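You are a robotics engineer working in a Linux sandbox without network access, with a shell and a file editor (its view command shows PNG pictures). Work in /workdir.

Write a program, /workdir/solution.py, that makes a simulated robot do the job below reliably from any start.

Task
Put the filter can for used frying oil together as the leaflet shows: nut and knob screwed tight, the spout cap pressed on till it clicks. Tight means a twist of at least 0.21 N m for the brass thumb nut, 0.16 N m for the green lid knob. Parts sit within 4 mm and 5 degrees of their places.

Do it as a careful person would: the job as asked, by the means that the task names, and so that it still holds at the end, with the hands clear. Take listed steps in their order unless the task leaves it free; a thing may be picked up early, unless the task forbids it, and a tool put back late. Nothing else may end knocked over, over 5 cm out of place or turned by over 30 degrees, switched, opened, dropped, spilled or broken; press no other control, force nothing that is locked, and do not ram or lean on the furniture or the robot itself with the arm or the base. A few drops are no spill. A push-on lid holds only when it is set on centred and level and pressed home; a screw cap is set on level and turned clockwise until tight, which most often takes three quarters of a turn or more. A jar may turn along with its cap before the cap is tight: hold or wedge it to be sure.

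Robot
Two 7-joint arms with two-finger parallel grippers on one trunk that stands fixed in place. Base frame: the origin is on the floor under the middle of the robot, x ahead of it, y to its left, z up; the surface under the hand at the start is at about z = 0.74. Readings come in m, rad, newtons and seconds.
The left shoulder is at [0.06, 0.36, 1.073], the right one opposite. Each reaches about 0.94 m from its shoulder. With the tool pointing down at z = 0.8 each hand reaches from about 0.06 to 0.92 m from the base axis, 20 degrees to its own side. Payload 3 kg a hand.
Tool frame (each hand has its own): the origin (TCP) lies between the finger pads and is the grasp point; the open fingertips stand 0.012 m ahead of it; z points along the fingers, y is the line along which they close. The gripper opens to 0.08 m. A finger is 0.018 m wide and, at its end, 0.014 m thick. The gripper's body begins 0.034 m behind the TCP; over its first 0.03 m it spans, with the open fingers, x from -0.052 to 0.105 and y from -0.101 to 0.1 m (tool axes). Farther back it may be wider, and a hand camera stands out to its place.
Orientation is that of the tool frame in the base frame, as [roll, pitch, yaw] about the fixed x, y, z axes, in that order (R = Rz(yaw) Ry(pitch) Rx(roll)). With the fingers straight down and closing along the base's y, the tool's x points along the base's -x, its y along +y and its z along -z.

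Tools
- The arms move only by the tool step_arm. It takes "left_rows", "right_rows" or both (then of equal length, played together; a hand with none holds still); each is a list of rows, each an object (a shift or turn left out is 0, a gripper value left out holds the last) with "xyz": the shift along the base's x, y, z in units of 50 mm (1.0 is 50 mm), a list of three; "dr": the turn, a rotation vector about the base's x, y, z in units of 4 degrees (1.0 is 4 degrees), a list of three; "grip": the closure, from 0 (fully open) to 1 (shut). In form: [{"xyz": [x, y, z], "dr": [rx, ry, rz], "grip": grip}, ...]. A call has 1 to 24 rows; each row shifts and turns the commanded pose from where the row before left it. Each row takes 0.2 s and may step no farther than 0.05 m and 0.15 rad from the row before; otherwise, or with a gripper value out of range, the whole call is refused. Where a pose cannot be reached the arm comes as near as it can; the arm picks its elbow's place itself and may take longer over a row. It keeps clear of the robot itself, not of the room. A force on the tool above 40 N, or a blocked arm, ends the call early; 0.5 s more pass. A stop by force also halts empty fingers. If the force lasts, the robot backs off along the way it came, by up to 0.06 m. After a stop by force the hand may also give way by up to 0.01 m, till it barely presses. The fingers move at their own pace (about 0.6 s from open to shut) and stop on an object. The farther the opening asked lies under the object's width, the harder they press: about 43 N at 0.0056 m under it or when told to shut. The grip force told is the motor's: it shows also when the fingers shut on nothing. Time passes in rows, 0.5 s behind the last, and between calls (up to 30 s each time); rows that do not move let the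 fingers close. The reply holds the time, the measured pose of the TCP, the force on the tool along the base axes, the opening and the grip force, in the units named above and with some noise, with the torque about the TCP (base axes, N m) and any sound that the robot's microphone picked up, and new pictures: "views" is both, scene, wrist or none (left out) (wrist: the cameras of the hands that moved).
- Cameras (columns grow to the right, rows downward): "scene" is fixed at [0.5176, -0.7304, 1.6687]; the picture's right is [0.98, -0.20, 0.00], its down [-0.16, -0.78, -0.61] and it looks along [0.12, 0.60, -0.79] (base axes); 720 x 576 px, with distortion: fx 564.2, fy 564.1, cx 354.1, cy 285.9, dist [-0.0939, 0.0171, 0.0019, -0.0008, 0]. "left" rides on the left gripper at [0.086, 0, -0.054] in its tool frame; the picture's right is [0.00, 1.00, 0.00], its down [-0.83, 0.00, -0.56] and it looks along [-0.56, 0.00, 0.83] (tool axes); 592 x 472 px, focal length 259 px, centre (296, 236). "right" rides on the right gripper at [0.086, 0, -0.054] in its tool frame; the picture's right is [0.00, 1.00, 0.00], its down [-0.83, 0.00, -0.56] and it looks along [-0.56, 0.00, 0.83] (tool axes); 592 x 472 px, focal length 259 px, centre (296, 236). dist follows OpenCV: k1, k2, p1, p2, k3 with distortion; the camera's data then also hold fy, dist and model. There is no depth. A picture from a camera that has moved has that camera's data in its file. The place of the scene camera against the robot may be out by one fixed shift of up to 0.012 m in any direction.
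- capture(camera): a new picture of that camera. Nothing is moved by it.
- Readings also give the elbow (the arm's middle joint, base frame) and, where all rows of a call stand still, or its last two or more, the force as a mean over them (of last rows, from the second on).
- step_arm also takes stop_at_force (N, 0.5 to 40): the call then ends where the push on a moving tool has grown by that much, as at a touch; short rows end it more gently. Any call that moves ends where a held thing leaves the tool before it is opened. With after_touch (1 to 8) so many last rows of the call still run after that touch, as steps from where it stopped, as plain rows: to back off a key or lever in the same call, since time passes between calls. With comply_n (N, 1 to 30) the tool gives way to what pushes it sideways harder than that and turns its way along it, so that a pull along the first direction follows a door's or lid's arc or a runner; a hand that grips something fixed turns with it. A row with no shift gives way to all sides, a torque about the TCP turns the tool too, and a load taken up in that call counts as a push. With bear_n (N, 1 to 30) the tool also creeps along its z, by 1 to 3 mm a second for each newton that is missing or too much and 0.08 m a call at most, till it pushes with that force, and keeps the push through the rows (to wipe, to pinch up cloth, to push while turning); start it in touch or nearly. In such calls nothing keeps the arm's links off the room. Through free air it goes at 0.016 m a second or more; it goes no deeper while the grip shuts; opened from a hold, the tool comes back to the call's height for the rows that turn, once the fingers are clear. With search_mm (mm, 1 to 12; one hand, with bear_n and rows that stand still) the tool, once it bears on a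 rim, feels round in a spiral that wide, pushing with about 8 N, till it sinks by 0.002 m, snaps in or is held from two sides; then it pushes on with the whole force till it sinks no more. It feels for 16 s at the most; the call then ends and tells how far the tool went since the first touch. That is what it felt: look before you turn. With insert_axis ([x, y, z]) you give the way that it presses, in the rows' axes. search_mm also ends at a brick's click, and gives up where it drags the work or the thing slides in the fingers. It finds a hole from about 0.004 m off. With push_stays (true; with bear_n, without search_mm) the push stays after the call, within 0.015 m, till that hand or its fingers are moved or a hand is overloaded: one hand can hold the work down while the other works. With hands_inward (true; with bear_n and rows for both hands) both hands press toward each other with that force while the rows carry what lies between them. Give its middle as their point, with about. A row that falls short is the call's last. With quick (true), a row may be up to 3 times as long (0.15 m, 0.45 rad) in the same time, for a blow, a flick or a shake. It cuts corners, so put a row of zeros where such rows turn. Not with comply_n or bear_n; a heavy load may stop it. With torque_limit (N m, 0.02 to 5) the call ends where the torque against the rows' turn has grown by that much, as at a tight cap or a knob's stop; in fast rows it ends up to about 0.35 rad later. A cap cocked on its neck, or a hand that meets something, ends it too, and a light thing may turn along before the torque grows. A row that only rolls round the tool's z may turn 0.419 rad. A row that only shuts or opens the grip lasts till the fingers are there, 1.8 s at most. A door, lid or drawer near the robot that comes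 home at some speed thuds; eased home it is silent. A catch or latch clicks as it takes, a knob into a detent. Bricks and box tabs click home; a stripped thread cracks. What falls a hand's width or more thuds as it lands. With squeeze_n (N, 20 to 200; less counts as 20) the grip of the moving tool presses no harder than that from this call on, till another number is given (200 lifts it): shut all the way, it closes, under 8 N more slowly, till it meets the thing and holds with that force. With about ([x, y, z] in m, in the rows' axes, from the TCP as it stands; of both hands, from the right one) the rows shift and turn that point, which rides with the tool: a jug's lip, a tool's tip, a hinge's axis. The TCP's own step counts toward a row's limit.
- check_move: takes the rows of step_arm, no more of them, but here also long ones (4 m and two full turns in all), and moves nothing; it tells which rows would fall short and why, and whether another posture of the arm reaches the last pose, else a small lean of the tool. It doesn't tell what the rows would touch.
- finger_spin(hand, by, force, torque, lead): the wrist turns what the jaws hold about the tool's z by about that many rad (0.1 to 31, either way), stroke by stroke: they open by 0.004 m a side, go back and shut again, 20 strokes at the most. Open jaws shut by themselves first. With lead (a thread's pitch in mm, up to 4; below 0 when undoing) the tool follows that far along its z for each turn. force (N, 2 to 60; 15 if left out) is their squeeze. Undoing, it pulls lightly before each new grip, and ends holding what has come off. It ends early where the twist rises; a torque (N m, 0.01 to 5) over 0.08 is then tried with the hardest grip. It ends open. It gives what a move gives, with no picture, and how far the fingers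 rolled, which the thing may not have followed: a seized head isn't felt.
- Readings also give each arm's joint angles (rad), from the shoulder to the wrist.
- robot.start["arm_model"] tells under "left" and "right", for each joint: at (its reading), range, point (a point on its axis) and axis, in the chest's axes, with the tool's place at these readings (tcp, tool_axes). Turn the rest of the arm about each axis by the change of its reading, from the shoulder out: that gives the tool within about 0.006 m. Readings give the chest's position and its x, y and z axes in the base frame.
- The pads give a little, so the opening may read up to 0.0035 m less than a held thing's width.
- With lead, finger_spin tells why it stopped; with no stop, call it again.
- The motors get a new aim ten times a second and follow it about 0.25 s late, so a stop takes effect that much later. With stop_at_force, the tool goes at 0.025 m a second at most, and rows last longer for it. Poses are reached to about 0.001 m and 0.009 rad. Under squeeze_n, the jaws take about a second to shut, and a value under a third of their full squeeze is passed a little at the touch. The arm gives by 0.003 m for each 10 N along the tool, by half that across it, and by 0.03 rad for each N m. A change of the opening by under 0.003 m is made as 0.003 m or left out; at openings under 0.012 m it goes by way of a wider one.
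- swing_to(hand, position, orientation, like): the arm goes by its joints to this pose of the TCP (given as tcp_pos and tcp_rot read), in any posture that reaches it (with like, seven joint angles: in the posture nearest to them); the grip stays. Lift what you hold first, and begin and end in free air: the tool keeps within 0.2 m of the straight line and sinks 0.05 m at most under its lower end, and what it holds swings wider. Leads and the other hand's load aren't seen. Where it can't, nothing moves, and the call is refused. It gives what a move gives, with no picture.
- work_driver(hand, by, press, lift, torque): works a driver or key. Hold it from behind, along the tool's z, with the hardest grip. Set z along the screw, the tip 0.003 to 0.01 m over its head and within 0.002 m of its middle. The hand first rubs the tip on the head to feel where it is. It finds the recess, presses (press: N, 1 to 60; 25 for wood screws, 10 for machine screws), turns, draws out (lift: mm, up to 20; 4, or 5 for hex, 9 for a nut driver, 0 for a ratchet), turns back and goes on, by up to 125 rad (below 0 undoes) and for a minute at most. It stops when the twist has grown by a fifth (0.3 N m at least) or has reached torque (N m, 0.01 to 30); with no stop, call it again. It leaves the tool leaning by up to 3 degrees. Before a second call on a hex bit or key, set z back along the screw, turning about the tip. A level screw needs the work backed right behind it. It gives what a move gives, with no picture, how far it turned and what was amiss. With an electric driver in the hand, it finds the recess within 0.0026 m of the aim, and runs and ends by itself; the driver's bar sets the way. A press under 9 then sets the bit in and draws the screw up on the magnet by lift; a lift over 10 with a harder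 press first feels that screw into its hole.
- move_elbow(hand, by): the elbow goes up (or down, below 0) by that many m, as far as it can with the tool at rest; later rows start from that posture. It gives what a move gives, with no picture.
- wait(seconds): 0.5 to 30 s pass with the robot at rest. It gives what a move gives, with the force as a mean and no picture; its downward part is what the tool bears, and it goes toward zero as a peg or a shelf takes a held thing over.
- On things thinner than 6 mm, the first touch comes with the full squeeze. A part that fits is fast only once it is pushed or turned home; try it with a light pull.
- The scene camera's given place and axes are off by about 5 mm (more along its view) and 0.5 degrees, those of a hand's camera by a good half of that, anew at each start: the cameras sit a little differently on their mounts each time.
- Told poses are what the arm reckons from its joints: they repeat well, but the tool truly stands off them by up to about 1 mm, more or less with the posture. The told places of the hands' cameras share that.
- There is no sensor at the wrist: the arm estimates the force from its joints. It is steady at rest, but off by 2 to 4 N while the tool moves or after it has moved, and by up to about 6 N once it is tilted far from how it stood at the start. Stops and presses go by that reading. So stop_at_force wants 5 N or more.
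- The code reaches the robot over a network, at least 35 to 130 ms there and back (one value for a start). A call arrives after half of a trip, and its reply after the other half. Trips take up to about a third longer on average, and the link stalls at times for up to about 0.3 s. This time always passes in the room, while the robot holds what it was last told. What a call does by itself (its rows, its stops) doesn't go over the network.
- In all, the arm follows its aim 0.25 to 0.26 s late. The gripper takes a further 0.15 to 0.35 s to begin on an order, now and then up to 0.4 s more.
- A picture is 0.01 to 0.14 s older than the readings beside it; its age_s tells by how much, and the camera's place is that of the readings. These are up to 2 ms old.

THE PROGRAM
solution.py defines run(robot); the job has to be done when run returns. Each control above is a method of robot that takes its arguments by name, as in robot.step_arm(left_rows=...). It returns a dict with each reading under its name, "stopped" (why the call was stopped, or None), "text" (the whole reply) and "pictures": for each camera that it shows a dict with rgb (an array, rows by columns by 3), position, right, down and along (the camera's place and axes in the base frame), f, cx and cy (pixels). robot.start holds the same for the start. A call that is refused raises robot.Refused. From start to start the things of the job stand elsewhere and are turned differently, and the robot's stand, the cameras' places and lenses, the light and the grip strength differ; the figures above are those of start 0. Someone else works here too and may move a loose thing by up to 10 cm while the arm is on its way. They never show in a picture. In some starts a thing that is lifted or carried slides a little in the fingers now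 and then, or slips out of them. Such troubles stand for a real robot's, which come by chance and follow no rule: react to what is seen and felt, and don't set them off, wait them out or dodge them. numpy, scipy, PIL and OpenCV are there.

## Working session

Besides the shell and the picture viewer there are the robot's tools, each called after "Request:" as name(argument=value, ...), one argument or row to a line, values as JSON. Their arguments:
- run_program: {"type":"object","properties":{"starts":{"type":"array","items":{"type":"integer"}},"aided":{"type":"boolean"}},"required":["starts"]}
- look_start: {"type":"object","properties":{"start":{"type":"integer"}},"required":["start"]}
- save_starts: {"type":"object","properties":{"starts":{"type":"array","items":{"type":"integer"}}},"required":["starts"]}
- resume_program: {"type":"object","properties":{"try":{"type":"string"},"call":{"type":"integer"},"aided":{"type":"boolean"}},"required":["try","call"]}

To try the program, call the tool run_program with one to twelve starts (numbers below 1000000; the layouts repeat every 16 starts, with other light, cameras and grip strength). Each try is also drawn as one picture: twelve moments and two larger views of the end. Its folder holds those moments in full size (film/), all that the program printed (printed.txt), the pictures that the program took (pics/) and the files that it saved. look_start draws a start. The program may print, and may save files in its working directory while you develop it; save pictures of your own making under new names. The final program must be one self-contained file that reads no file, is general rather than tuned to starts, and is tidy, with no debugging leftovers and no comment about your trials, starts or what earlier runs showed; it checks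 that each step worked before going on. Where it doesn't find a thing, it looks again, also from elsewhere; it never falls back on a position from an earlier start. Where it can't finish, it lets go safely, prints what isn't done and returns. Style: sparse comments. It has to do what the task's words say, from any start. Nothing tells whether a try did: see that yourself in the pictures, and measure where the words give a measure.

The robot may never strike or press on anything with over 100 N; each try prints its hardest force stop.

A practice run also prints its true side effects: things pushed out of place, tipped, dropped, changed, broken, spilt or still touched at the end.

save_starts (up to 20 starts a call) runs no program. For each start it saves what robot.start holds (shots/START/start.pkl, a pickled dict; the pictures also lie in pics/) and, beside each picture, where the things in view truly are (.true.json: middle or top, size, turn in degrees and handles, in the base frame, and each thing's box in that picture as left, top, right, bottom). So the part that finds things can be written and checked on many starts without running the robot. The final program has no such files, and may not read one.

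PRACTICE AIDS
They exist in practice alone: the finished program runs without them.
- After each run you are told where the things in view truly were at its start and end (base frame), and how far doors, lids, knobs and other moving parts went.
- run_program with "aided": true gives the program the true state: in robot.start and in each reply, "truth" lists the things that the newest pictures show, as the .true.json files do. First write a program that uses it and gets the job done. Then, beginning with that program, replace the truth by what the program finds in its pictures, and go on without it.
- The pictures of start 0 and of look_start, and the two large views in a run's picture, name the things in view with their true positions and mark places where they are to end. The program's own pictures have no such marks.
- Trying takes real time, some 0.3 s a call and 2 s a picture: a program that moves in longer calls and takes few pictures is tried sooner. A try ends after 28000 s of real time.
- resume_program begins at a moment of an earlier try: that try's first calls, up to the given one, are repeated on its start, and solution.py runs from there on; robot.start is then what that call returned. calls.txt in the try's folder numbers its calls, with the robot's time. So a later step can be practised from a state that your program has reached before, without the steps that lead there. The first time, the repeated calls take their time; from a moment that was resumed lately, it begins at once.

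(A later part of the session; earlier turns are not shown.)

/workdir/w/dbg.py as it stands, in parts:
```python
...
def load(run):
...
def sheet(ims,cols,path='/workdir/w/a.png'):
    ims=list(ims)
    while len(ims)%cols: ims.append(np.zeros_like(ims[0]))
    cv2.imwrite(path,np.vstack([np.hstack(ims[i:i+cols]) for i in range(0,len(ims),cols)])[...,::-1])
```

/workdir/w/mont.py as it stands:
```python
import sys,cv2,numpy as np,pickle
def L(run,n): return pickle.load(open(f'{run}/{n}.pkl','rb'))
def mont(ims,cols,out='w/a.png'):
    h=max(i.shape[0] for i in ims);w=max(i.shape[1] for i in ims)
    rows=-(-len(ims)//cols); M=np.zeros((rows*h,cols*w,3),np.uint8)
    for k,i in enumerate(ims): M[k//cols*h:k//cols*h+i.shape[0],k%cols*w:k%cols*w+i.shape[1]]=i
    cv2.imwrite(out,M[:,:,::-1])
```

```bash
cd /workdir; sed -n 290,530p src/i_job.py
```

```text
        p, R = aim
        self.travel(arm, p + 0.03 * UP, R)
        arm.feel(-0.04 * UP, 2 * MM)
        arm.shift(0.5 * MM * UP)
        arm.grip(GRIPS[part].wide)
        arm.shift(-0.04 * arm.R[:, 2])
        scene.poses[part] = Pose(spot, UP)

    # Putting in

    def put_in(self, arm):
        """Sets the held part into its place; returns False if it is not held right for that."""
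        scene, part = self.scene, arm.load.part
        grip, mate = GRIPS[part], MATES[part]
        R = self.planner(part).put_in(arm.name, part, arm.load.hold)[1]
        if R is None or self.misses > 1:
            return False
        views = [view for view in self.sightings.get(mate, []) if view.camera is arm.camera]
        if self.misses:
            views = self.look_at(arm, mate, scene.seat(mate))
        above = max(grip.meet + 0.025, (scene.height() + 0.014 - scene.seat(part).foot[2]) * (part is not CAP))
        self.travel(arm, *tool_pose(arm.load.hold, Pose(scene.seat(part).at(above), UP), R))
        if part is CAP:
            self.steady_can(self.arms[OTHER[arm.name]])
        views.append(arm.look())
        if not self.check_load(arm, views[-1]) or abs(lean_of(arm.load.hold)) > grip.lean + 2 * DEG:
            return False
        seat = self.measure_mate(part, views)
        arm.sounds.clear()
        self.lower(arm, seat, above)
        if part in THREADS:
            scene.poses[part] = Pose(seat.at(grip.rest), UP)
            self.screw(arm, part)
            return True
        if part is CAP:
            self.press_home(arm)
        elif part is not CARTRIDGE:
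            arm.shift(MM * UP)
        arm.grip(grip.wide)
        scene.poses[part] = seat
        arm.shift(0.04 * UP)
        return True

    def lower(self, arm, seat, above):
        """Lowers the held part onto its place, feeling for anything in the way."""
        part, hold, _ = arm.load
        grip = GRIPS[part]

        def aim(height):
            return tool_pose(hold, Pose(seat.at(height), UP), arm.R)

        def height():
            return hold.out_of(arm.p, arm.R).foot[2] - seat.foot[2]

        # The hand cannot follow the cartridge to the bowl's floor: it is let go on the post.
        lands = part is not CARTRIDGE
        arm.move(*aim(above))
        touched = arm.feel(aim(grip.meet + 4 * MM)[0] - arm.p, 4 * MM)
        if not touched:
            arm.move(*aim(grip.meet + 4 * MM), within=0.25 * MM)
            touched = arm.feel((grip.rest - 8 * MM * lands - height()) * UP)
        short = height() > grip.rest + min(4 * MM, 0.55 * (grip.meet - grip.rest))
        if short or lands and not touched:
            arm.shift((above - height()) * UP)
            self.misses += 1
            raise Trouble(f"the {part.name} {'stops short of' if short else 'does not meet'} its place")

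    def grip_screw(self, arm, part, middle, height, yaw):
        """Takes hold of a thumb screw on its thread, from just above."""
        p, R = flat(middle) + (TABLE + part.seat + THREADS[part].held + height) * UP, rot(yaw * UP) @ DOWN
        arm.move(p + 4 * MM * UP, R, 2 * MM, 0.04)
        arm.raise_elbow()
        arm.move(p, R)
        self.clasp(arm, GRIPS[part].width, GRIPS[part].wide, part.name)

    def reach_screw(self, part):
        """Brings an open hand round a thumb screw that is on its thread."""
        _, name, hold, R = self.plan(part)
        arm = self.use(name)
        p, R = tool_pose(hold, self.scene.poses[part], R)
        arm.grip(GRIPS[part].wide)
        self.travel(arm, p + HOVER * UP, R)
        self.close_in(arm, p + 4 * MM * UP, R, part.name)
        return arm

    def screw(self, arm, part):
        """Turns the part stroke by stroke, pressing so that what is under it stays put, until it is tight."""
        thread, foot = THREADS[part], self.scene.poses[part].foot
        left, press, twist, tight = foot[2] - TABLE - part.seat, thread.press, 0, 0
        straight = bearing(foot - shoulder(arm.name)) + SIDE[arm.name] * ROLL_MIDDLE
        for stroke in range(40):
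            near = twist > 0.1 or left <= 0
            if not arm.load:
                # Short strokes start crosswise in turn, so that each grip brings the part back to the middle.
                roll = 0.3 + 0.78 * (-1) ** stroke if near else 2.2
                self.grip_screw(arm, part, foot, max(left, 0), straight + roll)
            room = ROLL_SPAN + SIDE[arm.name] * (arm.read("joint angles")[6] - ROLL_MIDDLE) - 0.1
            count, angle = (6, 9 * DEG) if near else (int(np.clip(room / (12 * DEG), 1, 21)), 12 * DEG)
            arm.load = None
            arm.step([row()] * 3 + [row(turn=-angle * UP)] * count, bear_n=press if near else 8)
            twist = arm.read("ft_torque")[2]
            arm.grip(GRIPS[part].wide)
            twist -= arm.read("ft_torque")[2]
            arm.shift(0.012 * UP)
            left -= count * angle / (2 * np.pi) * thread.lead
            tight += near and twist >= thread.twist
            press = min(press + 1.5 * bool(near and 0.1 < twist < thread.twist), 26)
            if tight == 2:
                break
        arm.shift(0.04 * UP)
        self.scene.poses[part] = self.scene.seat(part)
        if tight < 2:
            raise Lost(f"the {part.name} does not get tight")
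        self.fastened.add(part)

    def steady_can(self, arm):
        """Bears on the knob with shut fingers, so that the can does not tip under the push on its spout."""
        scene = self.scene
        planner, boxes = self.planner(KNOB, arm), hand_boxes(0)
        knob = scene.seat(KNOB).at(KNOB.height)
        outward, options = unit(flat(knob - shoulder(arm.name))), []
        for yaw, lean in product(SPINS, vec(0, 10, 20, 30) * DEG):
            R = rot(lean * np.cross(outward, UP)) @ rot(yaw * UP) @ DOWN
            p = knob + (0.012 + 0.008 * np.sin(lean)) * UP
            options.append((strain(arm.name, p + 0.02 * UP, R) + 3 * lean, (p, R)))
        aim = cheapest(options, lambda o: planner.tightness(boxes, [o, (o[0] + 0.03 * UP, o[1])], 0.01, 0.03))[1]
        if aim is None:
            raise Trouble("the other hand cannot steady the can")
        p, R = aim
        arm.grip(0)
        self.travel(arm, p + 0.02 * UP, R, MM)
        if not arm.feel(-0.028 * UP) or abs(arm.p[2] - p[2]) > 6 * MM:
            arm.shift(0.04 * UP)
            raise Lost("the knob is not where it was")
        arm.step([row()] * 10, bear_n=22, push_stays=True)

    def press_home(self, arm):
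        """Pushes the cap down in small steps until it clicks."""
        start = arm.read("contact_force")[2]
        for _ in range(14):
            clicked = any("snap" in sound or "click" in sound for sound in arm.sounds)
            arm.step([row(-1.2 * MM * UP), row(), row()])
            if clicked:
                return self.fastened.add(CAP)
            if arm.read("contact_force")[2] - start > 30 and not arm.sounds:
                break

    def check_fitted(self, arm, part):
        """Looks whether the part sits level and at its height."""
        scene = self.scene
        views = self.look_at(arm, part, scene.poses[part])
        if part.small and part is not CAP:
            self.measure_can(views)
        others = scene.others(part)
        pose = shift_to_fit(part, scene.poses[part], views, others, 0.008)
        pose = fit(part, pose, views, others, give=(0.005,) * 3, lean=(0.02 if part.small else 0.1,) * 3)
        self.check_seen(part, pose, views)
        scene.poses[part] = pose
        if not scene.in_place(part):
            # What has clicked or is tight must not be pulled at: it is looked for again instead.
            raise (Lost if part in self.fastened else Trouble)(f"the {part.name} does not sit right")
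        if pose.foot[2] > TABLE + part.seat + 2.5 * MM:
            self.fastened.discard(part)
            raise Trouble(f"the {part.name} is not down yet")
        scene.fitted.append(part)
        scene.put_can(scene.poses[scene.top()].foot)
        self.sightings[scene.top()] = views

    def fit_part(self, part):
        scene, arm = self.scene, None
        for _ in range(10):
            if self.holder():
                arm = self.use(self.holder().name)
                if not self.put_in(arm):
                    self.put_down(arm)
            elif not scene.in_place(part):
                self.pick(part)
            elif part in THREADS and part not in self.fastened:
                arm = self.reach_screw(part)
                self.screw(arm, part)
            else:
                return self.check_fitted(self.use(arm.name if arm else self.plan(part).name), part)
        raise Trouble(f"the {part.name} cannot be taken the right way")

    def centre_lid(self, part):
        """Looks whether the play of the parts has left the lid off the can's axis, and draws it back by its knob."""
        scene = self.scene
        for _ in range(4):
            arm = self.use(self.plan(part).name)
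            arm.grip(0.08)
            views = self.look_at(arm, CAN, scene.poses[CAN], 0.9)
            lid = self.measure_level(LID, scene.poses[LID], views)
            scene.put_can(lid.foot)
            can = self.measure_level(CAN, scene.poses[CAN], views)
            off = flat(lid.foot - can.foot)
            if norm(off) < 1.8 * MM:
                return
            arm = self.reach_screw(part)
            yaw = min(bearing(off) + vec(1, -1) * np.pi / 2, key=lambda a: strain(arm.name, arm.p, rot(a * UP) @ DOWN))
            self.grip_screw(arm, part, can.foot, 0, yaw)
            arm.grip(GRIPS[part].wide)
            arm.shift(0.04 * UP)
            scene.put_can(can.foot)
        raise Trouble("the lid does not stay in the middle")

    def persist(self, step, part):
        """Tries the step a few times, looking anew when something is lost; returns whether it worked."""
        lost = part not in self.scene.poses
        for _ in range(8):
            try:
                if lost:
                    self.survey(part)
                step(part)
                return True
            except Trouble as trouble:
                print(f"{part.name}: {trouble}")
                lost = isinstance(trouble, Lost)
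        return False

    def withdraw(self):
        for arm in sorted(self.arms.values(), key=lambda arm: not arm.load):
            try:
                if arm.load:
                    self.put_down(self.use(arm.name))
                self.park(arm)
            except Trouble as trouble:
                print(f"{arm.name} hand: {trouble}")


def run(robot):
    job = Job(robot)
    done = all(job.persist(job.fit_part, part) for part in STEPS) and job.persist(job.centre_lid, KNOB)
    job.withdraw()
    left = [part.name for part in STEPS if part not in job.scene.fitted] or ["centring the lid"]
    print("The can is put together." if done else "Not done: " + ", ".join(left))
```

```bash
cd /workdir; cat w/debug.py w/resume.py w/dbg.py w/build.py w/x.py; tail -30 runs/028_start0/dbg.txt; ls runs/028_start0 runs/028_start0/pics
```

```text
import pickle, traceback, time as _time
np.set_printoptions(precision=1, suppress=True, linewidth=220, legacy='1.25')
_N = {'cream oil can': CAN, 'filter bowl': BOWL, 'filter cartridge': CARTRIDGE, 'mesh sieve': SIEVE, 'oil can lid': LID,
      'brass thumb nut': NUT, 'green lid knob': KNOB, 'spout cap': CAP}
_T, _LOG, _S = {}, [], {'t': 0, 'tag': '', 'calls': 0, 't0': _time.time()}
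def _p(*a):
    with open('dbg.txt', 'a') as f: print(f"[{_S['t']:.0f} c{_S['calls']} v{len(_LOG)} r{_time.time() - _S['t0']:.0f}]", *a, file=f)
def _mm(v): return np.round(np.asarray(v) * 1000, 1)
def _err(part, pose):
    t = _T.get(part)
    if not t: return f'at {_mm(part.middle(pose))} tilt {pose.tilt()/DEG:.1f}'
    return f"err {_mm(part.middle(pose) - t['centre'])} tilt {pose.tilt()/DEG:.1f}/{t['tilt']}"
def _wrap(cls, name, after=None, before=None):
    if not hasattr(cls, name): return
    old = getattr(cls, name)
    def new(self, *a, **k):
        if before: before(self, *a, **k)
        r = old(self, *a, **k)
        if after: after(self, r, *a, **k)
        return r
    setattr(cls, name, new)
class _Robot:
    def __init__(s, r): s.r, s.start, s.Refused = r, r.start, r.Refused
    def __getattr__(s, n):
        def f(**k):
            r = getattr(s.r, n)(**k); _S['calls'] += 1; _S['t'] = r.get('t', _S['t'])
            _S['ey'] = max(_S.get('ey', 0), r['left_elbow'][1]) if 'left_elbow' in r else _S.get('ey', 0)
            if 'left_elbow' in r: _S.setdefault('trace', []).append((_S['t'], n, _S['tag'], {h: np.r_[r[h + '_tcp_pos'], r[h + '_tcp_rot'], r[h + '_elbow'], r[h + '_joint angles'], r[h + '_contact_force'], r[h + '_opening']] for h in SIDE}))
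            st = r.get('stopped')
            if st and 'changed by as much' not in st: _p('STOP', st[:150])
            for l in r['text'].splitlines():
                if l.startswith('heard') or not l.startswith(('t:', 'left', 'right', 'chest', 'stop', 'truth', 'picture')): _p('  >>', l[:160])
            return r
        return f
def _look(arm, view, *a):
    now = {_N[t['name']]: t for t in arm.readings.get('truth') or [] if t['name'] in _N}
    for part, t in now.items():
        if part in _T and norm(np.array(t['centre']) - _T[part]['centre']) > .012 and not (arm.load and arm.load.part is part):
            if _S.get('held') is not part and (part is CAN or part not in _S['job'].scene.fitted): _p('  MOVED', part.name, _T[part]['centre'], '->', t['centre'], 'tilt', t['tilt'], 'yaw', _T[part]['yaw'], t['yaw'])
    if arm.load: _S['held'] = arm.load.part
    _T.update(now)
    _LOG.append(dict(hand=arm.name, p=arm.p, R=arm.R, opening=arm.opening, tag=_S['tag'], truth={k.name: v for k, v in now.items()},
                     load=arm.load and (arm.load.part.name, tuple(arm.load.hold), tuple(arm.load.seen)), t=_S['t'], f=arm.camera.f, centre=arm.camera.centre,
                     poses={k.name: tuple(v) for k, v in _S['job'].scene.poses.items()}, fitted=[q.name for q in _S['job'].scene.fitted], spout=_S['job'].scene.spout))
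_wrap(Arm, 'look', _look)
def _tag(name):
    def f(self, *a, **k):
        _S['tag'] = name + ' ' + ' '.join(x.name for x in a if isinstance(x, (Part, Arm))); _p(_S['tag'].upper())
    return f
for _n in ('survey', 'pick', 'put_down', 'put_in', 'check_fitted', 'steady_can', 'make_room', 'centre_lid', 'reach_screw'): _wrap(Job, _n, before=_tag(_n))
_wrap(Job, '__init__', lambda j, r, *a: _S.update(job=j))
_wrap(Camera, 'calibrate', lambda c, r, v: _p('  calib', round(r, 2), _mm(c.shift[:3]), c.shift[3:] / DEG))
_wrap(Job, 'identify', lambda j, r, *a: _p('  ', ' | '.join(f'{q.name} {_err(q, ps)}' for q, ps in j.scene.poses.items() if q not in j.scene.fitted or q is j.scene.top())))
_wrap(Job, 'plan', lambda j, r, part: r and _p('  plan', r.name, f'lean {lean_of(r.hold)/DEG:.0f} cost {r.cost:.1f}'))
_wrap(Job, 'measure_loose', lambda j, r, part, views, *a: _p('  loose', _err(part, r), 'q', [round(quality(part, r, [v], j.scene.others(part)), 2) for v in views]))
_wrap(Job, 'measure_level', lambda j, r, part, g, views: _p('  level', part.name, _mm(r.foot), _err(part, r), 'q', [round(quality(part, r, [v], j.scene.others(part)), 2) for v in views]))
_wrap(Job, 'note_can', lambda j, r, *a: _p('  spout', round(bearing(j.scene.spout) / DEG), CAN in _T and _T[CAN]['yaw'] + 180))
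_wrap(Job, 'clasp', lambda j, r, arm, *a: a[-1] == 'handle' and _p('  clasp', _mm(arm.opening)))
def _load(j, r, arm, view):
    if not arm.load: return
    part, hold, seen = arm.load; t = _T.get(part)
    v = copy(view); v.load = None
    true = t and _mm((np.array(t['centre']) - arm.p) @ arm.R)
    _p('  load', 'hold', _mm(part.middle(hold)), f'{lean_of(hold)/DEG:.1f}', 'seen', _mm(part.middle(seen)), f'{lean_of(seen)/DEG:.1f}', 'true', true,
       f"tilt {hold.out_of(arm.p, arm.R).tilt()/DEG:.1f}/{t and t['tilt']}", 'q', round(quality(part, seen.out_of(*v.tool), [v]), 2), 'op', _mm(arm.opening), 'F', arm.read('grip_force'))
_wrap(Job, 'check_load', _load)
_wrap(Job, 'lower', lambda j, r, arm, seat, *a: _p('  lowered to', _mm(arm.load.hold.out_of(arm.p, arm.R).foot - seat.foot), 'F', arm.read('contact_force')))
def _step(arm, r, rows, **k):
    if 'bear_n' in k: _S['tz'] = arm.read('ft_torque')[2]; _S['sp'] = 'L' if len(rows) > 9 else 's'
    elif 'tz' in _S: _S.setdefault('tw', []).append('%s%.2f' % (_S['sp'], _S.pop('tz') - arm.read('ft_torque')[2]))
    if rows[0].get('grip') == 1: _S['op'] = arm.opening
    if arm.load: _S['op'] = arm.opening
_wrap(Arm, 'step', _step)
_wrap(Job, 'screw', lambda j, r, *a: _p('  strokes', *_S.pop('tw', [])))
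_wrap(Job, 'press_home', lambda j, r, arm: _p('  pressed', _mm(arm.p), arm.read('contact_force'), j.arms[OTHER[arm.name]].read('contact_force')))
def _rel(q):
    if q not in _T or CAN not in _T: return q.name
    s = heading(np.radians(_T[CAN]['yaw'] + 180.))
    return f"{q.name} {_mm(np.array(_T[q]['centre']) - _T[CAN]['centre'] - (.0013 + SPOUT_REACH * (q is CAP)) * s - (q.seat + q.height / 2 - .055) * UP)} {_T[q]['tilt']}"
_wrap(Job, 'check_fitted', lambda j, r, arm, part: (_p('  FITTED', _rel(part)), _dump()))
_wrap(Job, 'survey', lambda j, r, *a: _dump())
_wrap(Arm, 'call', lambda arm, r, control, **k: 'by' in k and _p('  elbow', arm.name, _mm(arm.read('elbow'))))
_wrap(Planner, 'freeing_shift', lambda j, r, *a: _p('  shift', r if r is None else _mm(r)))
_oi = Trouble.__init__
def _ti(self, *a):
    _oi(self, *a); _p('!!', type(self).__name__, *a, [f.name for f in traceback.extract_stack()[-6:-1] if f.name != 'new'], 'op', _mm(_S.get('op', 0)), *_S.pop('tw', []))
Trouble.__init__ = _ti
_run = run
def _finish():
    job = _S['job']
    _p('END', ' | '.join(_rel(q) for q in STEPS), 'cpu', round(_time.process_time()), 'elbow y max', _S.get('ey'))
    _dump()
def _dump():
    job = _S['job']
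    pickle.dump(dict(log=_LOG, trace=_S.get('trace'), cams={n: (a.camera.shift, a.camera.grey) for n, a in job.arms.items()}, boards=job.scene.boards, leaflet=job.scene.leaflet), open('dbg.pkl', 'wb'))
def run(robot):
    try:
        _run(_Robot(robot))
    except Exception:
        print('CRASH'); _p(traceback.format_exc())
    _finish()
_PARTS = {p.name: p for p in STEPS + [CAN, SPOUT]}
def restore(robot, run, v):
    d = pickle.load(open(f'/workdir/runs/{run}/dbg.pkl', 'rb')); e = d['log'][min(v, len(d['log']) - 1)]
    r = _Robot(robot); r.start = dict(robot.start)
    f = {x['hand']: x for x in d['log']}
    r.start['pictures'] = {h: dict(f=f[h]['f'], cx=f[h]['centre'][0] + .5, cy=f[h]['centre'][1] + .5, rgb=np.zeros((472, 592, 3))) for h in SIDE}
    job = Job(r); sc = job.scene; job.calibrated = True
    for h in SIDE: job.arms[h].camera.shift, job.arms[h].camera.grey = d['cams'][h]
    sc.boards, sc.leaflet, sc.spout = d['boards'], d['leaflet'], e['spout']
    sc.poses = {_PARTS[k]: Pose(*p) for k, p in e['poses'].items()}; sc.fitted = [_PARTS[k] for k in e['fitted']]
    job.fastened = set(sc.fitted) & {NUT, KNOB, CAP}
    if e['load'] and job.arms[e['hand']].opening < .06 and job.arms[e['hand']].read('grip_force') > 10:
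        job.arms[e['hand']].load = Load(_PARTS[e['load'][0]], Pose(*e['load'][1]), Pose(*e['load'][2]))
    return job
def resumed(body):
    def run(robot):
        try: body(robot)
        except Exception: print('CRASH'); _p(traceback.format_exc())
        _finish()
    return run
def go_on(job):
    done = all(job.persist(job.fit_part, part) for part in STEPS if part not in job.scene.fitted) and job.persist(job.centre_lid, KNOB)
    job.withdraw(); print('done', done)
def true_pose(part, axis=UP):
    return Pose(np.array(_T[part]['centre']) - axis * part.height / 2, axis)
def overturn(job, part, name, spot, lean=30, by=125, z=.87):
    """test helper: picks the part and lets it go turned over"""
    sc = job.scene
    R0 = rot(lean * DEG * Y) @ rot(np.pi * UP) @ DOWN
    def plan(part):
        o = [(norm(rotvec(R @ R0.T)) + 5 * (hold.foot[1] * SIDE[name] < -.01), hold, R) for c, hold in holds(part, sc.poses[part]) for p, R in tool_poses(hold, sc.poses[part]) if strain(name, p, R) < 9]
        c, hold, R = min(o, key=lambda o: o[0]); return Plan(c, name, hold, R)
    job.plan = plan; job.pick(part); del job.plan
    arm = job.arms[name]
    job.travel(arm, vec(*spot, .97), R0)
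    arm.step([row(turn=-by * DEG / 24 * Y)] * 24)
    arm.step([row((z - .97) / 5 * UP)] * 5)
    _p('turned', _mm(arm.p), arm.R[:, 2])
    arm.grip(.08); arm.step([row(vec(-.012, 0, .012))] * 8); arm.step([row(turn=(by - lean) * DEG / 24 * Y)] * 24)
    job.travel(arm, vec(*spot, 1.05), TIPPED); arm.look(); _p('landed', _T[part])
def portraits(job, part, name, n=2):
    arm = job.use(name); arm.grip(.08); _S['tag'] = 'portrait ' + part.name
    pose = job.scene.poses[part] = true_pose(part)
    for slant in (.4, 1.0)[:n]: job.look_at(arm, part, pose, slant)
    _p('portrait', _T[part])
from off import *
import os
PARTS={p.name:p for p in STEPS+[CAN,SPOUT]}
def load(run):
    d=pickle.load(open(f'/workdir/runs/{run}/dbg.pkl','rb'))
    files=[f for f in sorted(glob.glob(f'/workdir/runs/{run}/pics/*.png'),key=lambda f:int(os.path.basename(f).split('_')[0])) if not os.path.basename(f).startswith('000')]
    assert len(files)==len(d['log']),(len(files),len(d['log']))
    cams={}
    class L:
        def __len__(s): return len(files)
        def __getitem__(s,i):
            e=d['log'][i]; rgb=cv2.imread(files[i])[...,::-1].copy(); h=e['hand']
            if h not in cams:
                cams[h]=Camera(dict(f=e['f'],cx=e['centre'][0]+.5,cy=e['centre'][1]+.5,rgb=rgb)); cams[h].shift,cams[h].grey=d['cams'][h]
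            ld=e['load'] and Load(PARTS[e['load'][0]],Pose(*e['load'][1]),Pose(*e['load'][2]))
            v=View(rgb,cams[h],e['p'],e['R'],e['opening'],ld); v.rgb=rgb; v.e=e
            sc=Scene(); sc.boards,sc.leaflet,sc.spout=d['boards'],d['leaflet'],e['spout']; sc.poses={PARTS[k]:Pose(*p) for k,p in e['poses'].items()}; sc.fitted=[PARTS[k] for k in e['fitted']]; v.scene=sc
            return v
    return L(),d
def sheet(ims,cols,path='/workdir/w/a.png'):
    ims=list(ims)
    while len(ims)%cols: ims.append(np.zeros_like(ims[0]))
    cv2.imwrite(path,np.vstack([np.hstack(ims[i:i+cols]) for i in range(0,len(ims),cols)])[...,::-1])
import glob,sys
def source(upto='z'):
    return '\n\n'.join(open(f).read() for f in sorted(glob.glob('/workdir/src/*.py')) if f.split('/')[-1][0]<=upto)
if __name__=='__main__':
    s=source()
    for f in sys.argv[1:]: s+='\n\n'+open(f).read()
    open('/workdir/solution.py','w').write(s)
@resumed
def run(robot):
    job=restore(robot,'022_start0',28); arm=job.arms['left']; arm.load=None
    arm.grip(.08); job.travel(arm,vec(.45,.15,1.08),TIPPED); arm.look(); _p(_T)
    portraits(job,BOWL,'left')
    overturn(job,CARTRIDGE,'right',(.62,-.15),by=135,z=.85); portraits(job,CARTRIDGE,'right',1)
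    overturn(job,LID,'left',(.68,.33)); portraits(job,LID,'left')
[267 c1 v0 r10]   >> heard: thud
[276 c4 v0 r14]   elbow left [  67.1  322.9 1396.9]
[276 c5 v1 r15] {<<run_path>.Part object at 0x7f3144b89940>: {'name': 'cream oil can', 'centre': [0.742, -0.071, 0.795], 'size': [0.232, 0.12, 0.11], 'yaw': -78.0, 'tilt': 0, 'foot_top_z': [0.74, 0.85]}, <<run_path>.Part object at 0x7f3144bd8550>: {'name': 'filter bowl', 'centre': [0.51, -0.202, 0.78], 'size': [0.133, 0.133, 0.08], 'yaw': 175.0, 'tilt': 180, 'foot_top_z': [0.74, 0.82]}, <<run_path>.Part object at 0x7f3144bd8a50>: {'name': 'filter cartridge', 'centre': [0.539, -0.185, 0.754], 'size': [0.058, 0.058, 0.028], 'yaw': -168.0, 'tilt': 0, 'foot_top_z': [0.74, 0.768]}, <<run_path>.Part object at 0x7f3148967100>: {'name': 'mesh sieve', 'centre': [0.819, -0.338, 0.761], 'size': [0.14, 0.14, 0.027], 'yaw': 89.0, 'tilt': 0, 'foot_top_z': [0.748, 0.775]}, <<run_path>.Part object at 0x7f3144be85f0>: {'name': 'oil can lid', 'centre': [0.594, 0.2, 0.764], 'size': [0.136, 0.136, 0.037], 'yaw': 18.0, 'tilt': 6, 'foot_top_z': [0.736, 0.792]}, <<run_path>.Part object at 0x7f3148966c40>: {'name': 'brass thumb nut', 'centre': [0.621, -0.39, 0.757], 'size': [0.03, 0.03, 0.018], 'yaw': 89.0, 'tilt': 0, 'foot_top_z': [0.748, 0.766]}, <<run_path>.Part object at 0x7f3148a2dae0>: {'name': 'green lid knob', 'centre': [0.489, -0.324, 0.755], 'size': [0.032, 0.032, 0.03], 'yaw': 9.0, 'tilt': 0, 'foot_top_z': [0.74, 0.77]}, <<run_path>.Part object at 0x7f3148a2dbf0>: {'name': 'spout cap', 'centre': [0.883, -0.121, 0.749], 'size': [0.022, 0.022, 0.018], 'yaw': 72.0, 'tilt': 0, 'foot_top_z': [0.74, 0.758]}}
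[306 c16 v2 r29]   elbow left [ 284.1  180.  1229. ]
[316 c21 v5 r35] portrait {'name': 'filter bowl', 'centre': [0.51, -0.202, 0.78], 'size': [0.133, 0.133, 0.08], 'yaw': 175.0, 'tilt': 180, 'foot_top_z': [0.74, 0.82]}
[316 c21 v5 r35] PICK CARTRIDGE
[336 c29 v7 r46] !! Lost the cartridge is not where it was ['overturn', 'pick', 'measure_loose'] op 0
[336 c29 v7 r46] Traceback (most recent call last):
  File "solution.py", line 1755, in run
    try: body(robot)
         ~~~~^^^^^^^
  File "solution.py", line 1791, in run
    overturn(job,CARTRIDGE,'right',(.62,-.15),by=135,z=.85); portraits(job,CARTRIDGE,'right',1)
    ~~~~~~~~^^^^^^^^^^^^^^^^^^^^^^^^^^^^^^^^^^^^^^^^^^^^^^^
  File "solution.py", line 1771, in overturn
    job.plan = plan; job.pick(part); del job.plan
                     ~~~~~~~~^^^^^^
  File "solution.py", line 1653, in new
    r = old(self, *a, **k)
  File "solution.py", line 1372, in pick
    pose = self.measure_loose(part, views)
  File "solution.py", line 1653, in new
    r = old(self, *a, **k)
  File "solution.py", line 1262, in measure_loose
    raise Lost(f"the {part.name} is not where it was")
<run_path>.Lost: the cartridge is not where it was

[336 c29 v7 r46] END bowl [-231.7 -132.3  -80. ] 180 | cartridge [-202.7 -115.3  -84. ] 0 | nut [-120.7 -320.3 -104. ] 0 | sieve [  77.3 -268.3 -128.5] 0 | lid [-147.7  269.7 -150.5] 6 | knob [-252.7 -254.3 -182. ] 0 | cap [ 163.2 -154.5  -96. ] 0 cpu 3 elbow y max 0.395
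runs/028_start0:
calls.txt
dbg.pkl
dbg.txt
film
film.png
pics
printed.txt
solution.py

runs/028_start0/pics:
205_left.json
205_left.png
215_left.json
215_left.png
219_left.json
219_left.png
221_left.json
221_left.png
223_left.json
223_left.png
229_right.json
229_right.png
232_right.json
232_right.png
```

```bash
cd /workdir/w; cat off.py; python -c "
from dbg import *
V,d=load('028_start0')
sheet([V[i].rgb for i in range(6)],3)
"
```

```text
import sys,glob,pickle,time
sys.path.insert(0,'/workdir/w')
from build import source
from mont import mont
exec(compile(source(),'sol','exec'))
np.set_printoptions(precision=2,suppress=True,linewidth=220)
NAMES={'cream oil can':CAN,'filter bowl':BOWL,'filter cartridge':CARTRIDGE,'mesh sieve':SIEVE,'oil can lid':LID,'brass thumb nut':NUT,'green lid knob':KNOB,'spout cap':CAP}
def mkview(r,h,cam):
    v=View(r['pictures'][h]['rgb'],cam,np.array(r[h+'_tcp_pos']),Rotation.from_euler('xyz',r[h+'_tcp_rot']).as_matrix(),r[h+'_opening'] or -.00205); v.rgb=r['pictures'][h]['rgb']; return v
def loadrun(f):
    log=pickle.load(open(f,'rb')); cams={h:Camera(log[0][1]['pictures'][h]) for h in SIDE}; V={}; T={}
    for tag,r in log:
        for h in r['pictures']: V.setdefault(tag,[]).append(mkview(r,h,cams[h]))
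        for t in r['truth']:
            if t['name'] in NAMES and (tag==t['name'] or t['name'] not in V): T[NAMES[t['name']]]=t
    q={h:cams[h].calibrate([v for v in V['survey']+V['park'] if v.camera is cams[h]]) for h in SIDE}
    for vs in V.values():
        for v in vs: v.mount(v.camera.shift)
    return {NAMES.get(k,k):v for k,v in V.items()},T,cams,q
def draw(part,pose,v,size=300,others=(),half=None,extra=()):
    c=v.pixel(part.middle(pose)); half=half or 1.35*max(part.radius,part.height*.7)*v.f/norm(part.middle(pose)-v.eye)+4; z=size/2/half
    M=np.array([[z,0,-(c[0]-half)*z],[0,z,-(c[1]-half)*z]])
    im=cv2.warpAffine(v.rgb,M,(size,size),flags=cv2.INTER_CUBIC)
    for pt,ps in ((part,pose),)+tuple(extra):
        for q in v.pixel(seen_contour(pt,ps,v,others)[0])@M[:,:2].T+M[:,2]:
            cv2.circle(im,(int(q[0]*8),int(q[1]*8)),9,(255,0,0),-1,cv2.LINE_AA,3)
    return np.ascontiguousarray(im[::-1,::-1])
RUNS=sorted(glob.glob('/workdir/runs/01[78]_*/log.pkl'))
```

View /workdir/w/a.png

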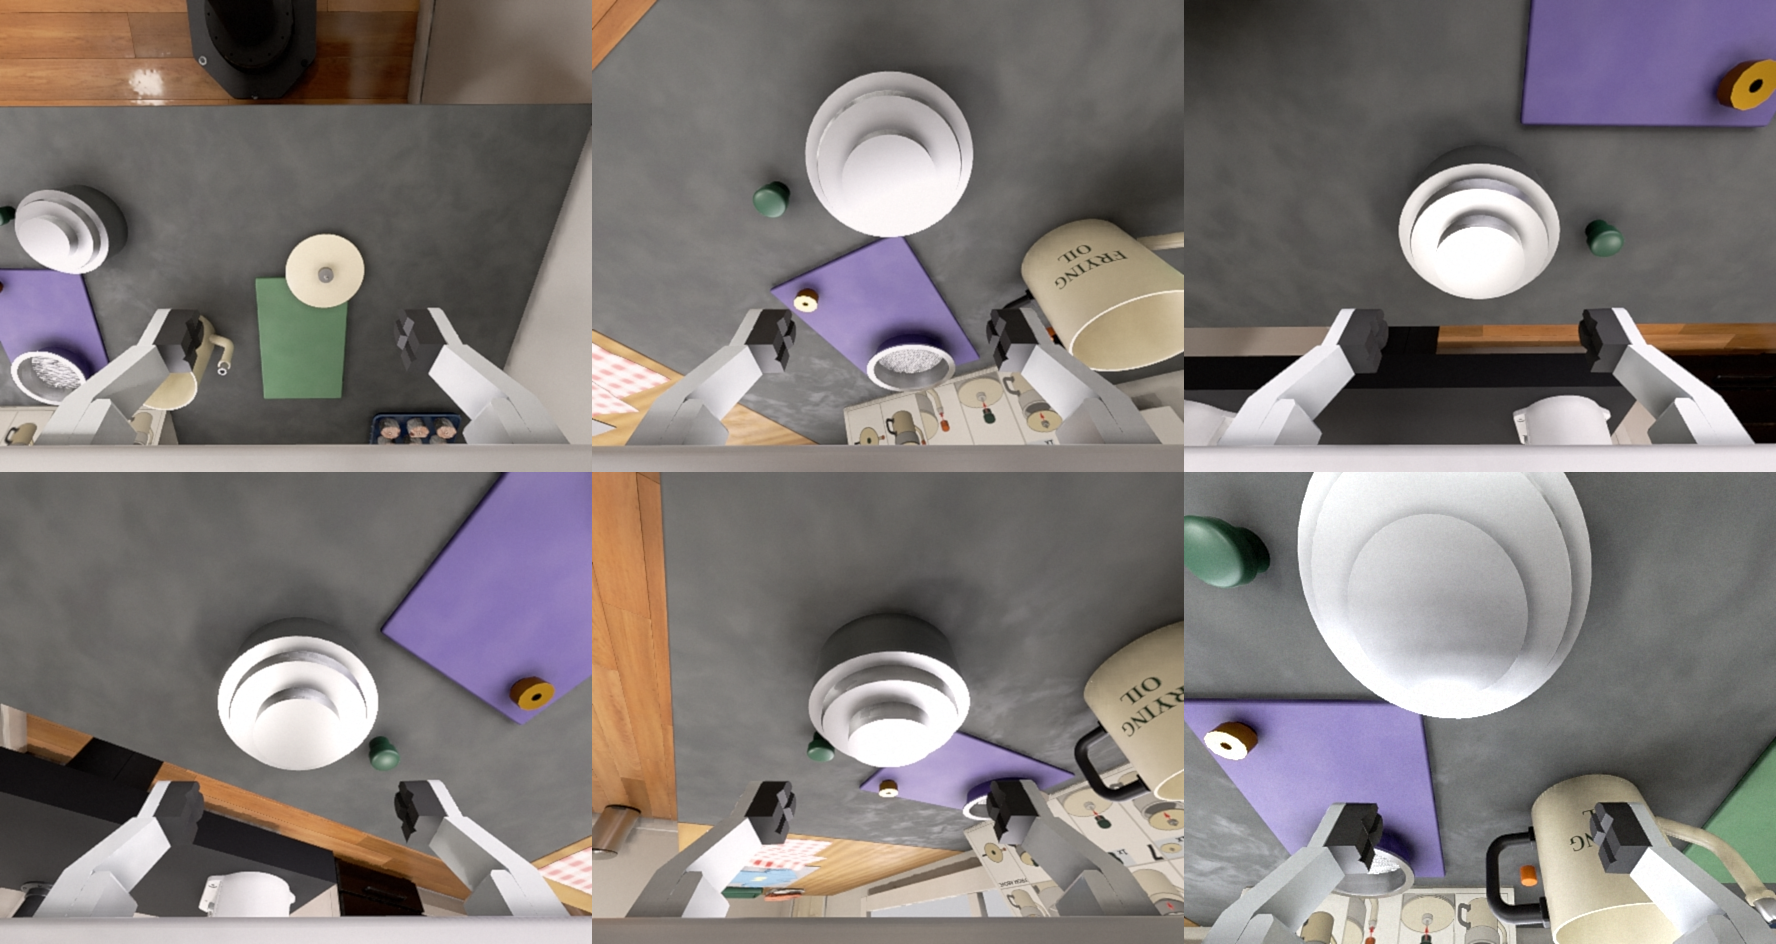

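```bash
cd /workdir; grep -n -A7 "slipped out" runs/02[2-7]*/dbg.txt | grep -v "calib\|spout \|plan " | cut -c1-330 | head -120
```

```text
runs/022_start0/dbg.txt:51:[260 c155 v29] !! Lost the bowl slipped out of the fingers ['put_down', 'travel', 'follow', 'step'] op 2.6
runs/022_start0/dbg.txt-52-[260 c155 v29] END bowl [-7.7 -3.3 58. ] 9 | cartridge [-201.7 -114.3  -84. ] 0 | nut [-120.7 -320.3 -104. ] 0 | sieve [  77.3 -268.3 -128.5] 0 | lid [-147.7  269.7 -150.5] 6 | knob [-252.7 -254.3 -182. ] 0 | cap [ 163.2 -154.5  -96. ] 0 cpu 19
--
runs/024_start0/dbg.txt:12:[266 c9 v4 r216] !! Lost the bowl slipped out of the fingers ['travel', 'follow', 'follow', 'step'] op 2.6
runs/024_start0/dbg.txt-13-[266 c9 v4 r216] Traceback (most recent call last):
runs/024_start0/dbg.txt-14-  File "solution.py", line 1705, in run
runs/024_start0/dbg.txt-15-    try: body(robot)
runs/024_start0/dbg.txt-16-         ~~~~^^^^^^^
runs/024_start0/dbg.txt-17-  File "solution.py", line 1722, in run
runs/024_start0/dbg.txt-18-    job.put_down(arm)
runs/024_start0/dbg.txt-19-    ~~~~~~~~~~~~^^^^^
--
runs/024_start0/dbg.txt:36:    raise Lost(f"the {lost.name} slipped out of the fingers")
runs/024_start0/dbg.txt:37:<run_path>.Lost: the bowl slipped out of the fingers
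runs/024_start0/dbg.txt-38-
runs/024_start0/dbg.txt-39-[266 c9 v4 r216] END bowl [-205.7   55.7  103. ] 9 | cartridge [-201.7 -114.3  -84. ] 0 | nut [-120.7 -320.3 -104. ] 0 | sieve [  77.3 -268.3 -128.5] 0 | lid [-147.7  269.7 -150.5] 6 | knob [-252.7 -254.3 -182. ] 0 | cap [ 163.2 -154.5  -96. ] 0 cpu 1 elbow y max 0.3361
--
runs/027_start0/dbg.txt:14:[77 c44 v11 r63] !! Lost the bowl slipped out of the fingers ['put_in', 'travel', 'follow', 'step'] op 3.3
runs/027_start0/dbg.txt-15-[77 c44 v11 r63] SURVEY BOWL
runs/027_start0/dbg.txt-17-[111 c64 v17 r88]    can err [-0.7  1.3  0. ] tilt 0.0/0 | sieve err [0.6 0.3 0.5] tilt 0.0/0 | lid err [-0.2 -1.  -1.1] tilt 5.8/6 | bowl err [-0.4 -0.  -0. ] tilt 0.0/0 | cartridge err [ 0.9  0.2 -0. ] tilt 0.0/0 | knob err [ 1.   0.3 -0. ] tilt 0.0/0 | nut err [ 0.1  0.3 -0. ] tilt 0.0/0 | cap err [
runs/027_start0/dbg.txt-18-[111 c64 v17 r88] PICK BOWL
runs/027_start0/dbg.txt-20-[132 c70 v19 r98]   loose err [ 0.  -0.3 -0.2] tilt 0.0/0 q [0.74, 0.75]
--
runs/027_start11/dbg.txt:40:[243 c126 v27 r197] !! Lost the cartridge slipped out of the fingers ['put_down', 'travel', 'follow', 'step'] op 55.1
runs/027_start11/dbg.txt-41-[243 c126 v27 r197] SURVEY CARTRIDGE
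runs/027_start11/dbg.txt-43-[275 c145 v33 r224]    bowl err [0.2 0.1 0. ] tilt 0.0/0 | sieve err [0.5 1.2 0.2] tilt 1.1/0 | lid err [ 0.8  0.3 -1.3] tilt 5.2/5 | cartridge err [1.3 0.3 0. ] tilt 0.0/0 | knob err [ 1.1  1.4 -0. ] tilt 0.0/0 | nut err [1.2 0.6 0. ] tilt 0.0/0 | cap err [ 1.6  0.6 -0. ] tilt 0.0/0
runs/027_start11/dbg.txt-44-[275 c145 v33 r224] PICK CARTRIDGE
runs/027_start11/dbg.txt-46-[288 c148 v33 r230]   elbow right [ 323.1 -265.1 1241.9]
runs/027_start11/dbg.txt-47-[298 c153 v34 r235]   elbow right [ 339.  -262.1 1211. ]
--
runs/027_start11/dbg.txt:69:[396 c211 v46 r300] !! Lost the nut slipped out of the fingers ['put_down', 'travel', 'follow', 'step'] op 29.4
runs/027_start11/dbg.txt-70-[396 c211 v46 r300] SURVEY NUT
runs/027_start11/dbg.txt-72-[429 c231 v52 r322]    bowl err [-0. -0.  0.] tilt 0.0/0 | sieve err [0.5 1.2 0.4] tilt 1.2/0 | lid err [ 0.8  0.1 -0.9] tilt 5.1/5 | knob err [ 1.1  1.2 -0. ] tilt 0.0/0 | nut err [0.4 0.2 0. ] tilt 0.0/0 | cap err [1.5 0.4 0. ] tilt 0.0/0
runs/027_start11/dbg.txt-73-[429 c231 v52 r322] PICK NUT
runs/027_start11/dbg.txt-75-[449 c237 v54 r333]   loose err [ 0.2 -0.4  0. ] tilt 0.0/0 q [0.81, 0.74]
--
runs/027_start11/dbg.txt:90:[534 c286 v62 r394] !! Lost the nut slipped out of the fingers ['put_in', 'travel', 'follow', 'step'] op 29.4
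runs/027_start11/dbg.txt-91-[534 c286 v62 r394] SURVEY NUT
runs/027_start11/dbg.txt-93-[566 c305 v68 r417]    bowl err [0.6 0.5 0. ] tilt 0.0/0 | sieve err [ 1.   1.1 -0.2] tilt 1.2/0 | lid err [ 0.8  0.4 -1.4] tilt 4.8/5 | knob err [ 1.1  1.3 -0. ] tilt 0.0/0 | nut err [ 0.5 -0.  -0. ] tilt 0.0/180 | cap err [ 1.4  1.  -0. ] tilt 0.0/0
runs/027_start11/dbg.txt-94-[566 c305 v68 r417] PICK NUT
runs/027_start11/dbg.txt-96-[591 c312 v69 r428]   elbow left [ 212.   223.1 1327. ]
runs/027_start11/dbg.txt-97-[592 c313 v70 r430]   loose err [-0.1 -0.3 -0. ] tilt 0.0/180 q [0.35, 0.59]
--
runs/027_start13/dbg.txt:66:[550 c305 v40 r452] !! Lost the sieve slipped out of the fingers ['put_in', 'travel', 'follow', 'step'] op 3.4
runs/027_start13/dbg.txt-67-[550 c305 v40 r452] SURVEY SIEVE
runs/027_start13/dbg.txt-69-[583 c325 v46 r477]    bowl err [-0.  -0.2  0. ] tilt 0.0/0 | sieve err [ 1.4 -1.9 -7.5] tilt 0.4/8 | lid err [ 0.7 -0.7 -0.2] tilt 1.6/0 | knob err [-0.3  0.5 -0. ] tilt 0.0/0
runs/027_start13/dbg.txt-70-[583 c325 v46 r477] PICK SIEVE
runs/027_start13/dbg.txt-72-[601 c331 v48 r488] !! Lost the sieve is not where it was ['fit_part', 'pick', 'measure_loose'] op 3.4
runs/027_start13/dbg.txt-73-[601 c331 v48 r488] SURVEY SIEVE
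--
runs/027_start6/dbg.txt:39:[220 c126 v29 r170] !! Lost the cartridge slipped out of the fingers ['lower', 'move', 'follow', 'step'] op 55.1
runs/027_start6/dbg.txt-40-[220 c126 v29 r170] SURVEY CARTRIDGE
runs/027_start6/dbg.txt-42-[251 c145 v35 r196]    bowl err [2.2 1.  0. ] tilt 0.0/0 | sieve err [ 2.1  0.  -0. ] tilt 1.5/0 | lid err [ 2.3  1.  -2. ] tilt 4.9/4 | cartridge err [-458.9  -52.7  -67.7] tilt 105.5/0 | knob err [ 1.7  0.5 -0. ] tilt 0.0/0 | nut err [ 1.7  0.  -0. ] tilt 0.0/0 | cap err [ 1.9  0.6 -0.1] tilt 0.0/0
runs/027_start6/dbg.txt-43-[251 c145 v35 r196] PICK CARTRIDGE
runs/027_start6/dbg.txt-45-[283 c151 v37 r224] !! Lost the cartridge is not where it was ['fit_part', 'pick', 'measure_loose'] op 55.1
runs/027_start6/dbg.txt-46-[283 c151 v37 r224] SURVEY CARTRIDGE
--
runs/027_start9/dbg.txt:109:[837 c448 v67 r716] !! Lost the lid slipped out of the fingers ['put_in', 'travel', 'follow', 'step'] op 25.1
runs/027_start9/dbg.txt-110-[837 c448 v67 r716] SURVEY LID
runs/027_start9/dbg.txt-112-[872 c469 v73 r739]    sieve err [-0.3  1.8  0.5] tilt 0.0/0 | lid err [ 1.2  0.4 -2.2] tilt 5.4/5 | knob err [ 0.5  1.3 -0. ] tilt 0.0/0 | cap err [1.1 0.5 0. ] tilt 0.0/0
runs/027_start9/dbg.txt-113-[872 c469 v73 r739] PICK LID
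runs/027_start9/dbg.txt-115-[890 c475 v74 r747]   elbow right [ 272.1 -221.1 1279. ]
runs/027_start9/dbg.txt-116-[891 c476 v75 r748]   loose err [-0.7  0.5 -0.9] tilt 4.4/5 q [0.75, 0.76]
```

```bash
cd /workdir; head -12 runs/027_start4/dbg.txt | cut -c1-250; head -12 runs/027_start2/dbg.txt | cut -c1-250; cat runs/027_start4/printed.txt | head; python - <<'E'
import json
for s in (2,4):
    try:
        t=json.load(open(f'/workdir/shots/{s}/pics/000_scene.true.json'))
    except Exception as e:
        import glob; print(glob.glob(f'/workdir/shots/{s}/*'),glob.glob(f'/workdir/shots/{s}/*/*')); continue
    for x in (t if isinstance(t,list) else t['things']): print(s,x['name'],x.get('centre'),x.get('tilt'))
E
```

```text
[0 c0 v0 r0] SURVEY BOWL
[30 c20 v6 r20]   calib 0.84 [-4.9 -2.4  3.5] [-0.1 -0.1  0.1]
[30 c20 v6 r21]   calib 0.84 [-0.2 -1.5  1.5] [-0.   0.1  0. ]
[30 c20 v6 r28]   spout 94 93.0
[30 c20 v6 r37]    can err [0.2 1.5 0. ] tilt 0.0/0 | sieve err [1.2 0.9 1.5] tilt 0.8/0 | lid err [ 1.5 -0.3 -0.6] tilt 0.9/0 | bowl err [ 0.6 -0.7  0.8] tilt 0.2/0 | cartridge err [ 0.5  0.3 -0. ] tilt 0.0/0 | knob err [ 1.7  0.1 -0. ] tilt 0.0/0 |
[30 c20 v6 r37] PICK BOWL
[30 c20 v6 r37]   plan left lean 0 cost 0.0
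[53 c26 v8 r48]   loose err [-0.2 -0.5  0.1] tilt 0.1/0 q [0.82, 0.79]
[53 c26 v8 r48]   plan left lean 0 cost 0.0
[60 c30 v9 r53]   loose err [-0.3 -0.6 -0.1] tilt 0.2/0 q [0.8, 0.79, 0.78]
[73 c43 v11 r63]   load hold [-0.8 64.4 30.6] -0.0 seen [-0.8 64.4 30.6] -0.0 true [-0.4 64.6 29.7] tilt 1.0/1 q 0.65 op 3.1 F 36.4
[73 c43 v11 r63] PUT_IN LEFT
[0 c0 v0 r0] SURVEY BOWL
[32 c20 v6 r20]   calib 0.81 [-3.3 -0.   4.7] [-0.3  0.1 -0.2]
[32 c20 v6 r21]   calib 0.82 [ 0.3 -2.1  3.5] [ 0.1 -0.  -0.2]
[32 c20 v6 r25]   spout 94 95.0
[32 c20 v6 r38]    can err [0.6 1.  0. ] tilt 0.0/0 | sieve err [-0.8  0.4  0.1] tilt 6.2/7 | lid err [ 2.2 -0.2 -1.9] tilt 1.7/0 | bowl err [ 2.8  0.  -0.2] tilt 0.6/0 | cartridge err [ 0.  -0.5  0. ] tilt 0.0/0 | knob err [-0.6 -0.8 -0.9] tilt 77.2
[32 c20 v6 r38] PICK BOWL
[32 c20 v6 r38]   plan left lean 0 cost 0.0
[56 c26 v8 r51]   loose err [ 0.9 -0.2  0.8] tilt 0.1/0 q [0.83, 0.86]
[56 c26 v8 r51]   plan left lean 0 cost 0.0
[62 c30 v9 r56]   loose err [ 0.8 -0.3  0.5] tilt 0.2/0 q [0.81, 0.85, 0.78]
[77 c43 v11 r67]   load hold [ 0.7 64.3 30.9] -0.2 seen [ 0.7 64.3 30.9] -0.2 true [ 1.7 64.5 31. ] tilt 0.9/1 q 0.62 op 3.3 F 45.3
[77 c43 v11 r67] PUT_IN LEFT
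knob: the knob is not where it was
The can is put together.
2 cream oil can [0.669, -0.076, 0.795] 0
2 filter bowl [0.759, 0.202, 0.788] 0
2 filter cartridge [0.439, -0.206, 0.754] 0
2 mesh sieve [0.716, -0.453, 0.76] 7
2 oil can lid [0.531, 0.16, 0.766] 0
2 brass thumb nut [0.527, -0.391, 0.757] 0
2 green lid knob [0.5, -0.461, 0.755] 76
2 spout cap [0.565, -0.226, 0.751] 89
2 green drying board [0.674, 0.154, 0.744] 0
2 purple drying board [0.649, -0.339, 0.744] 0
4 cream oil can [0.661, -0.034, 0.795] 0
4 filter bowl [0.773, 0.249, 0.788] 0
4 filter cartridge [0.494, -0.078, 0.754] 0
4 mesh sieve [0.73, -0.366, 0.761] 0
4 oil can lid [0.52, 0.208, 0.766] 0
4 brass thumb nut [0.535, -0.333, 0.757] 0
4 green lid knob [0.577, -0.451, 0.755] 0
4 spout cap [0.564, -0.1, 0.749] 0
4 green drying board [0.626, 0.215, 0.744] 0
4 purple drying board [0.655, -0.278, 0.744] 0
4 filter can leaflet [0.924, -0.316, 0.873] 0
```

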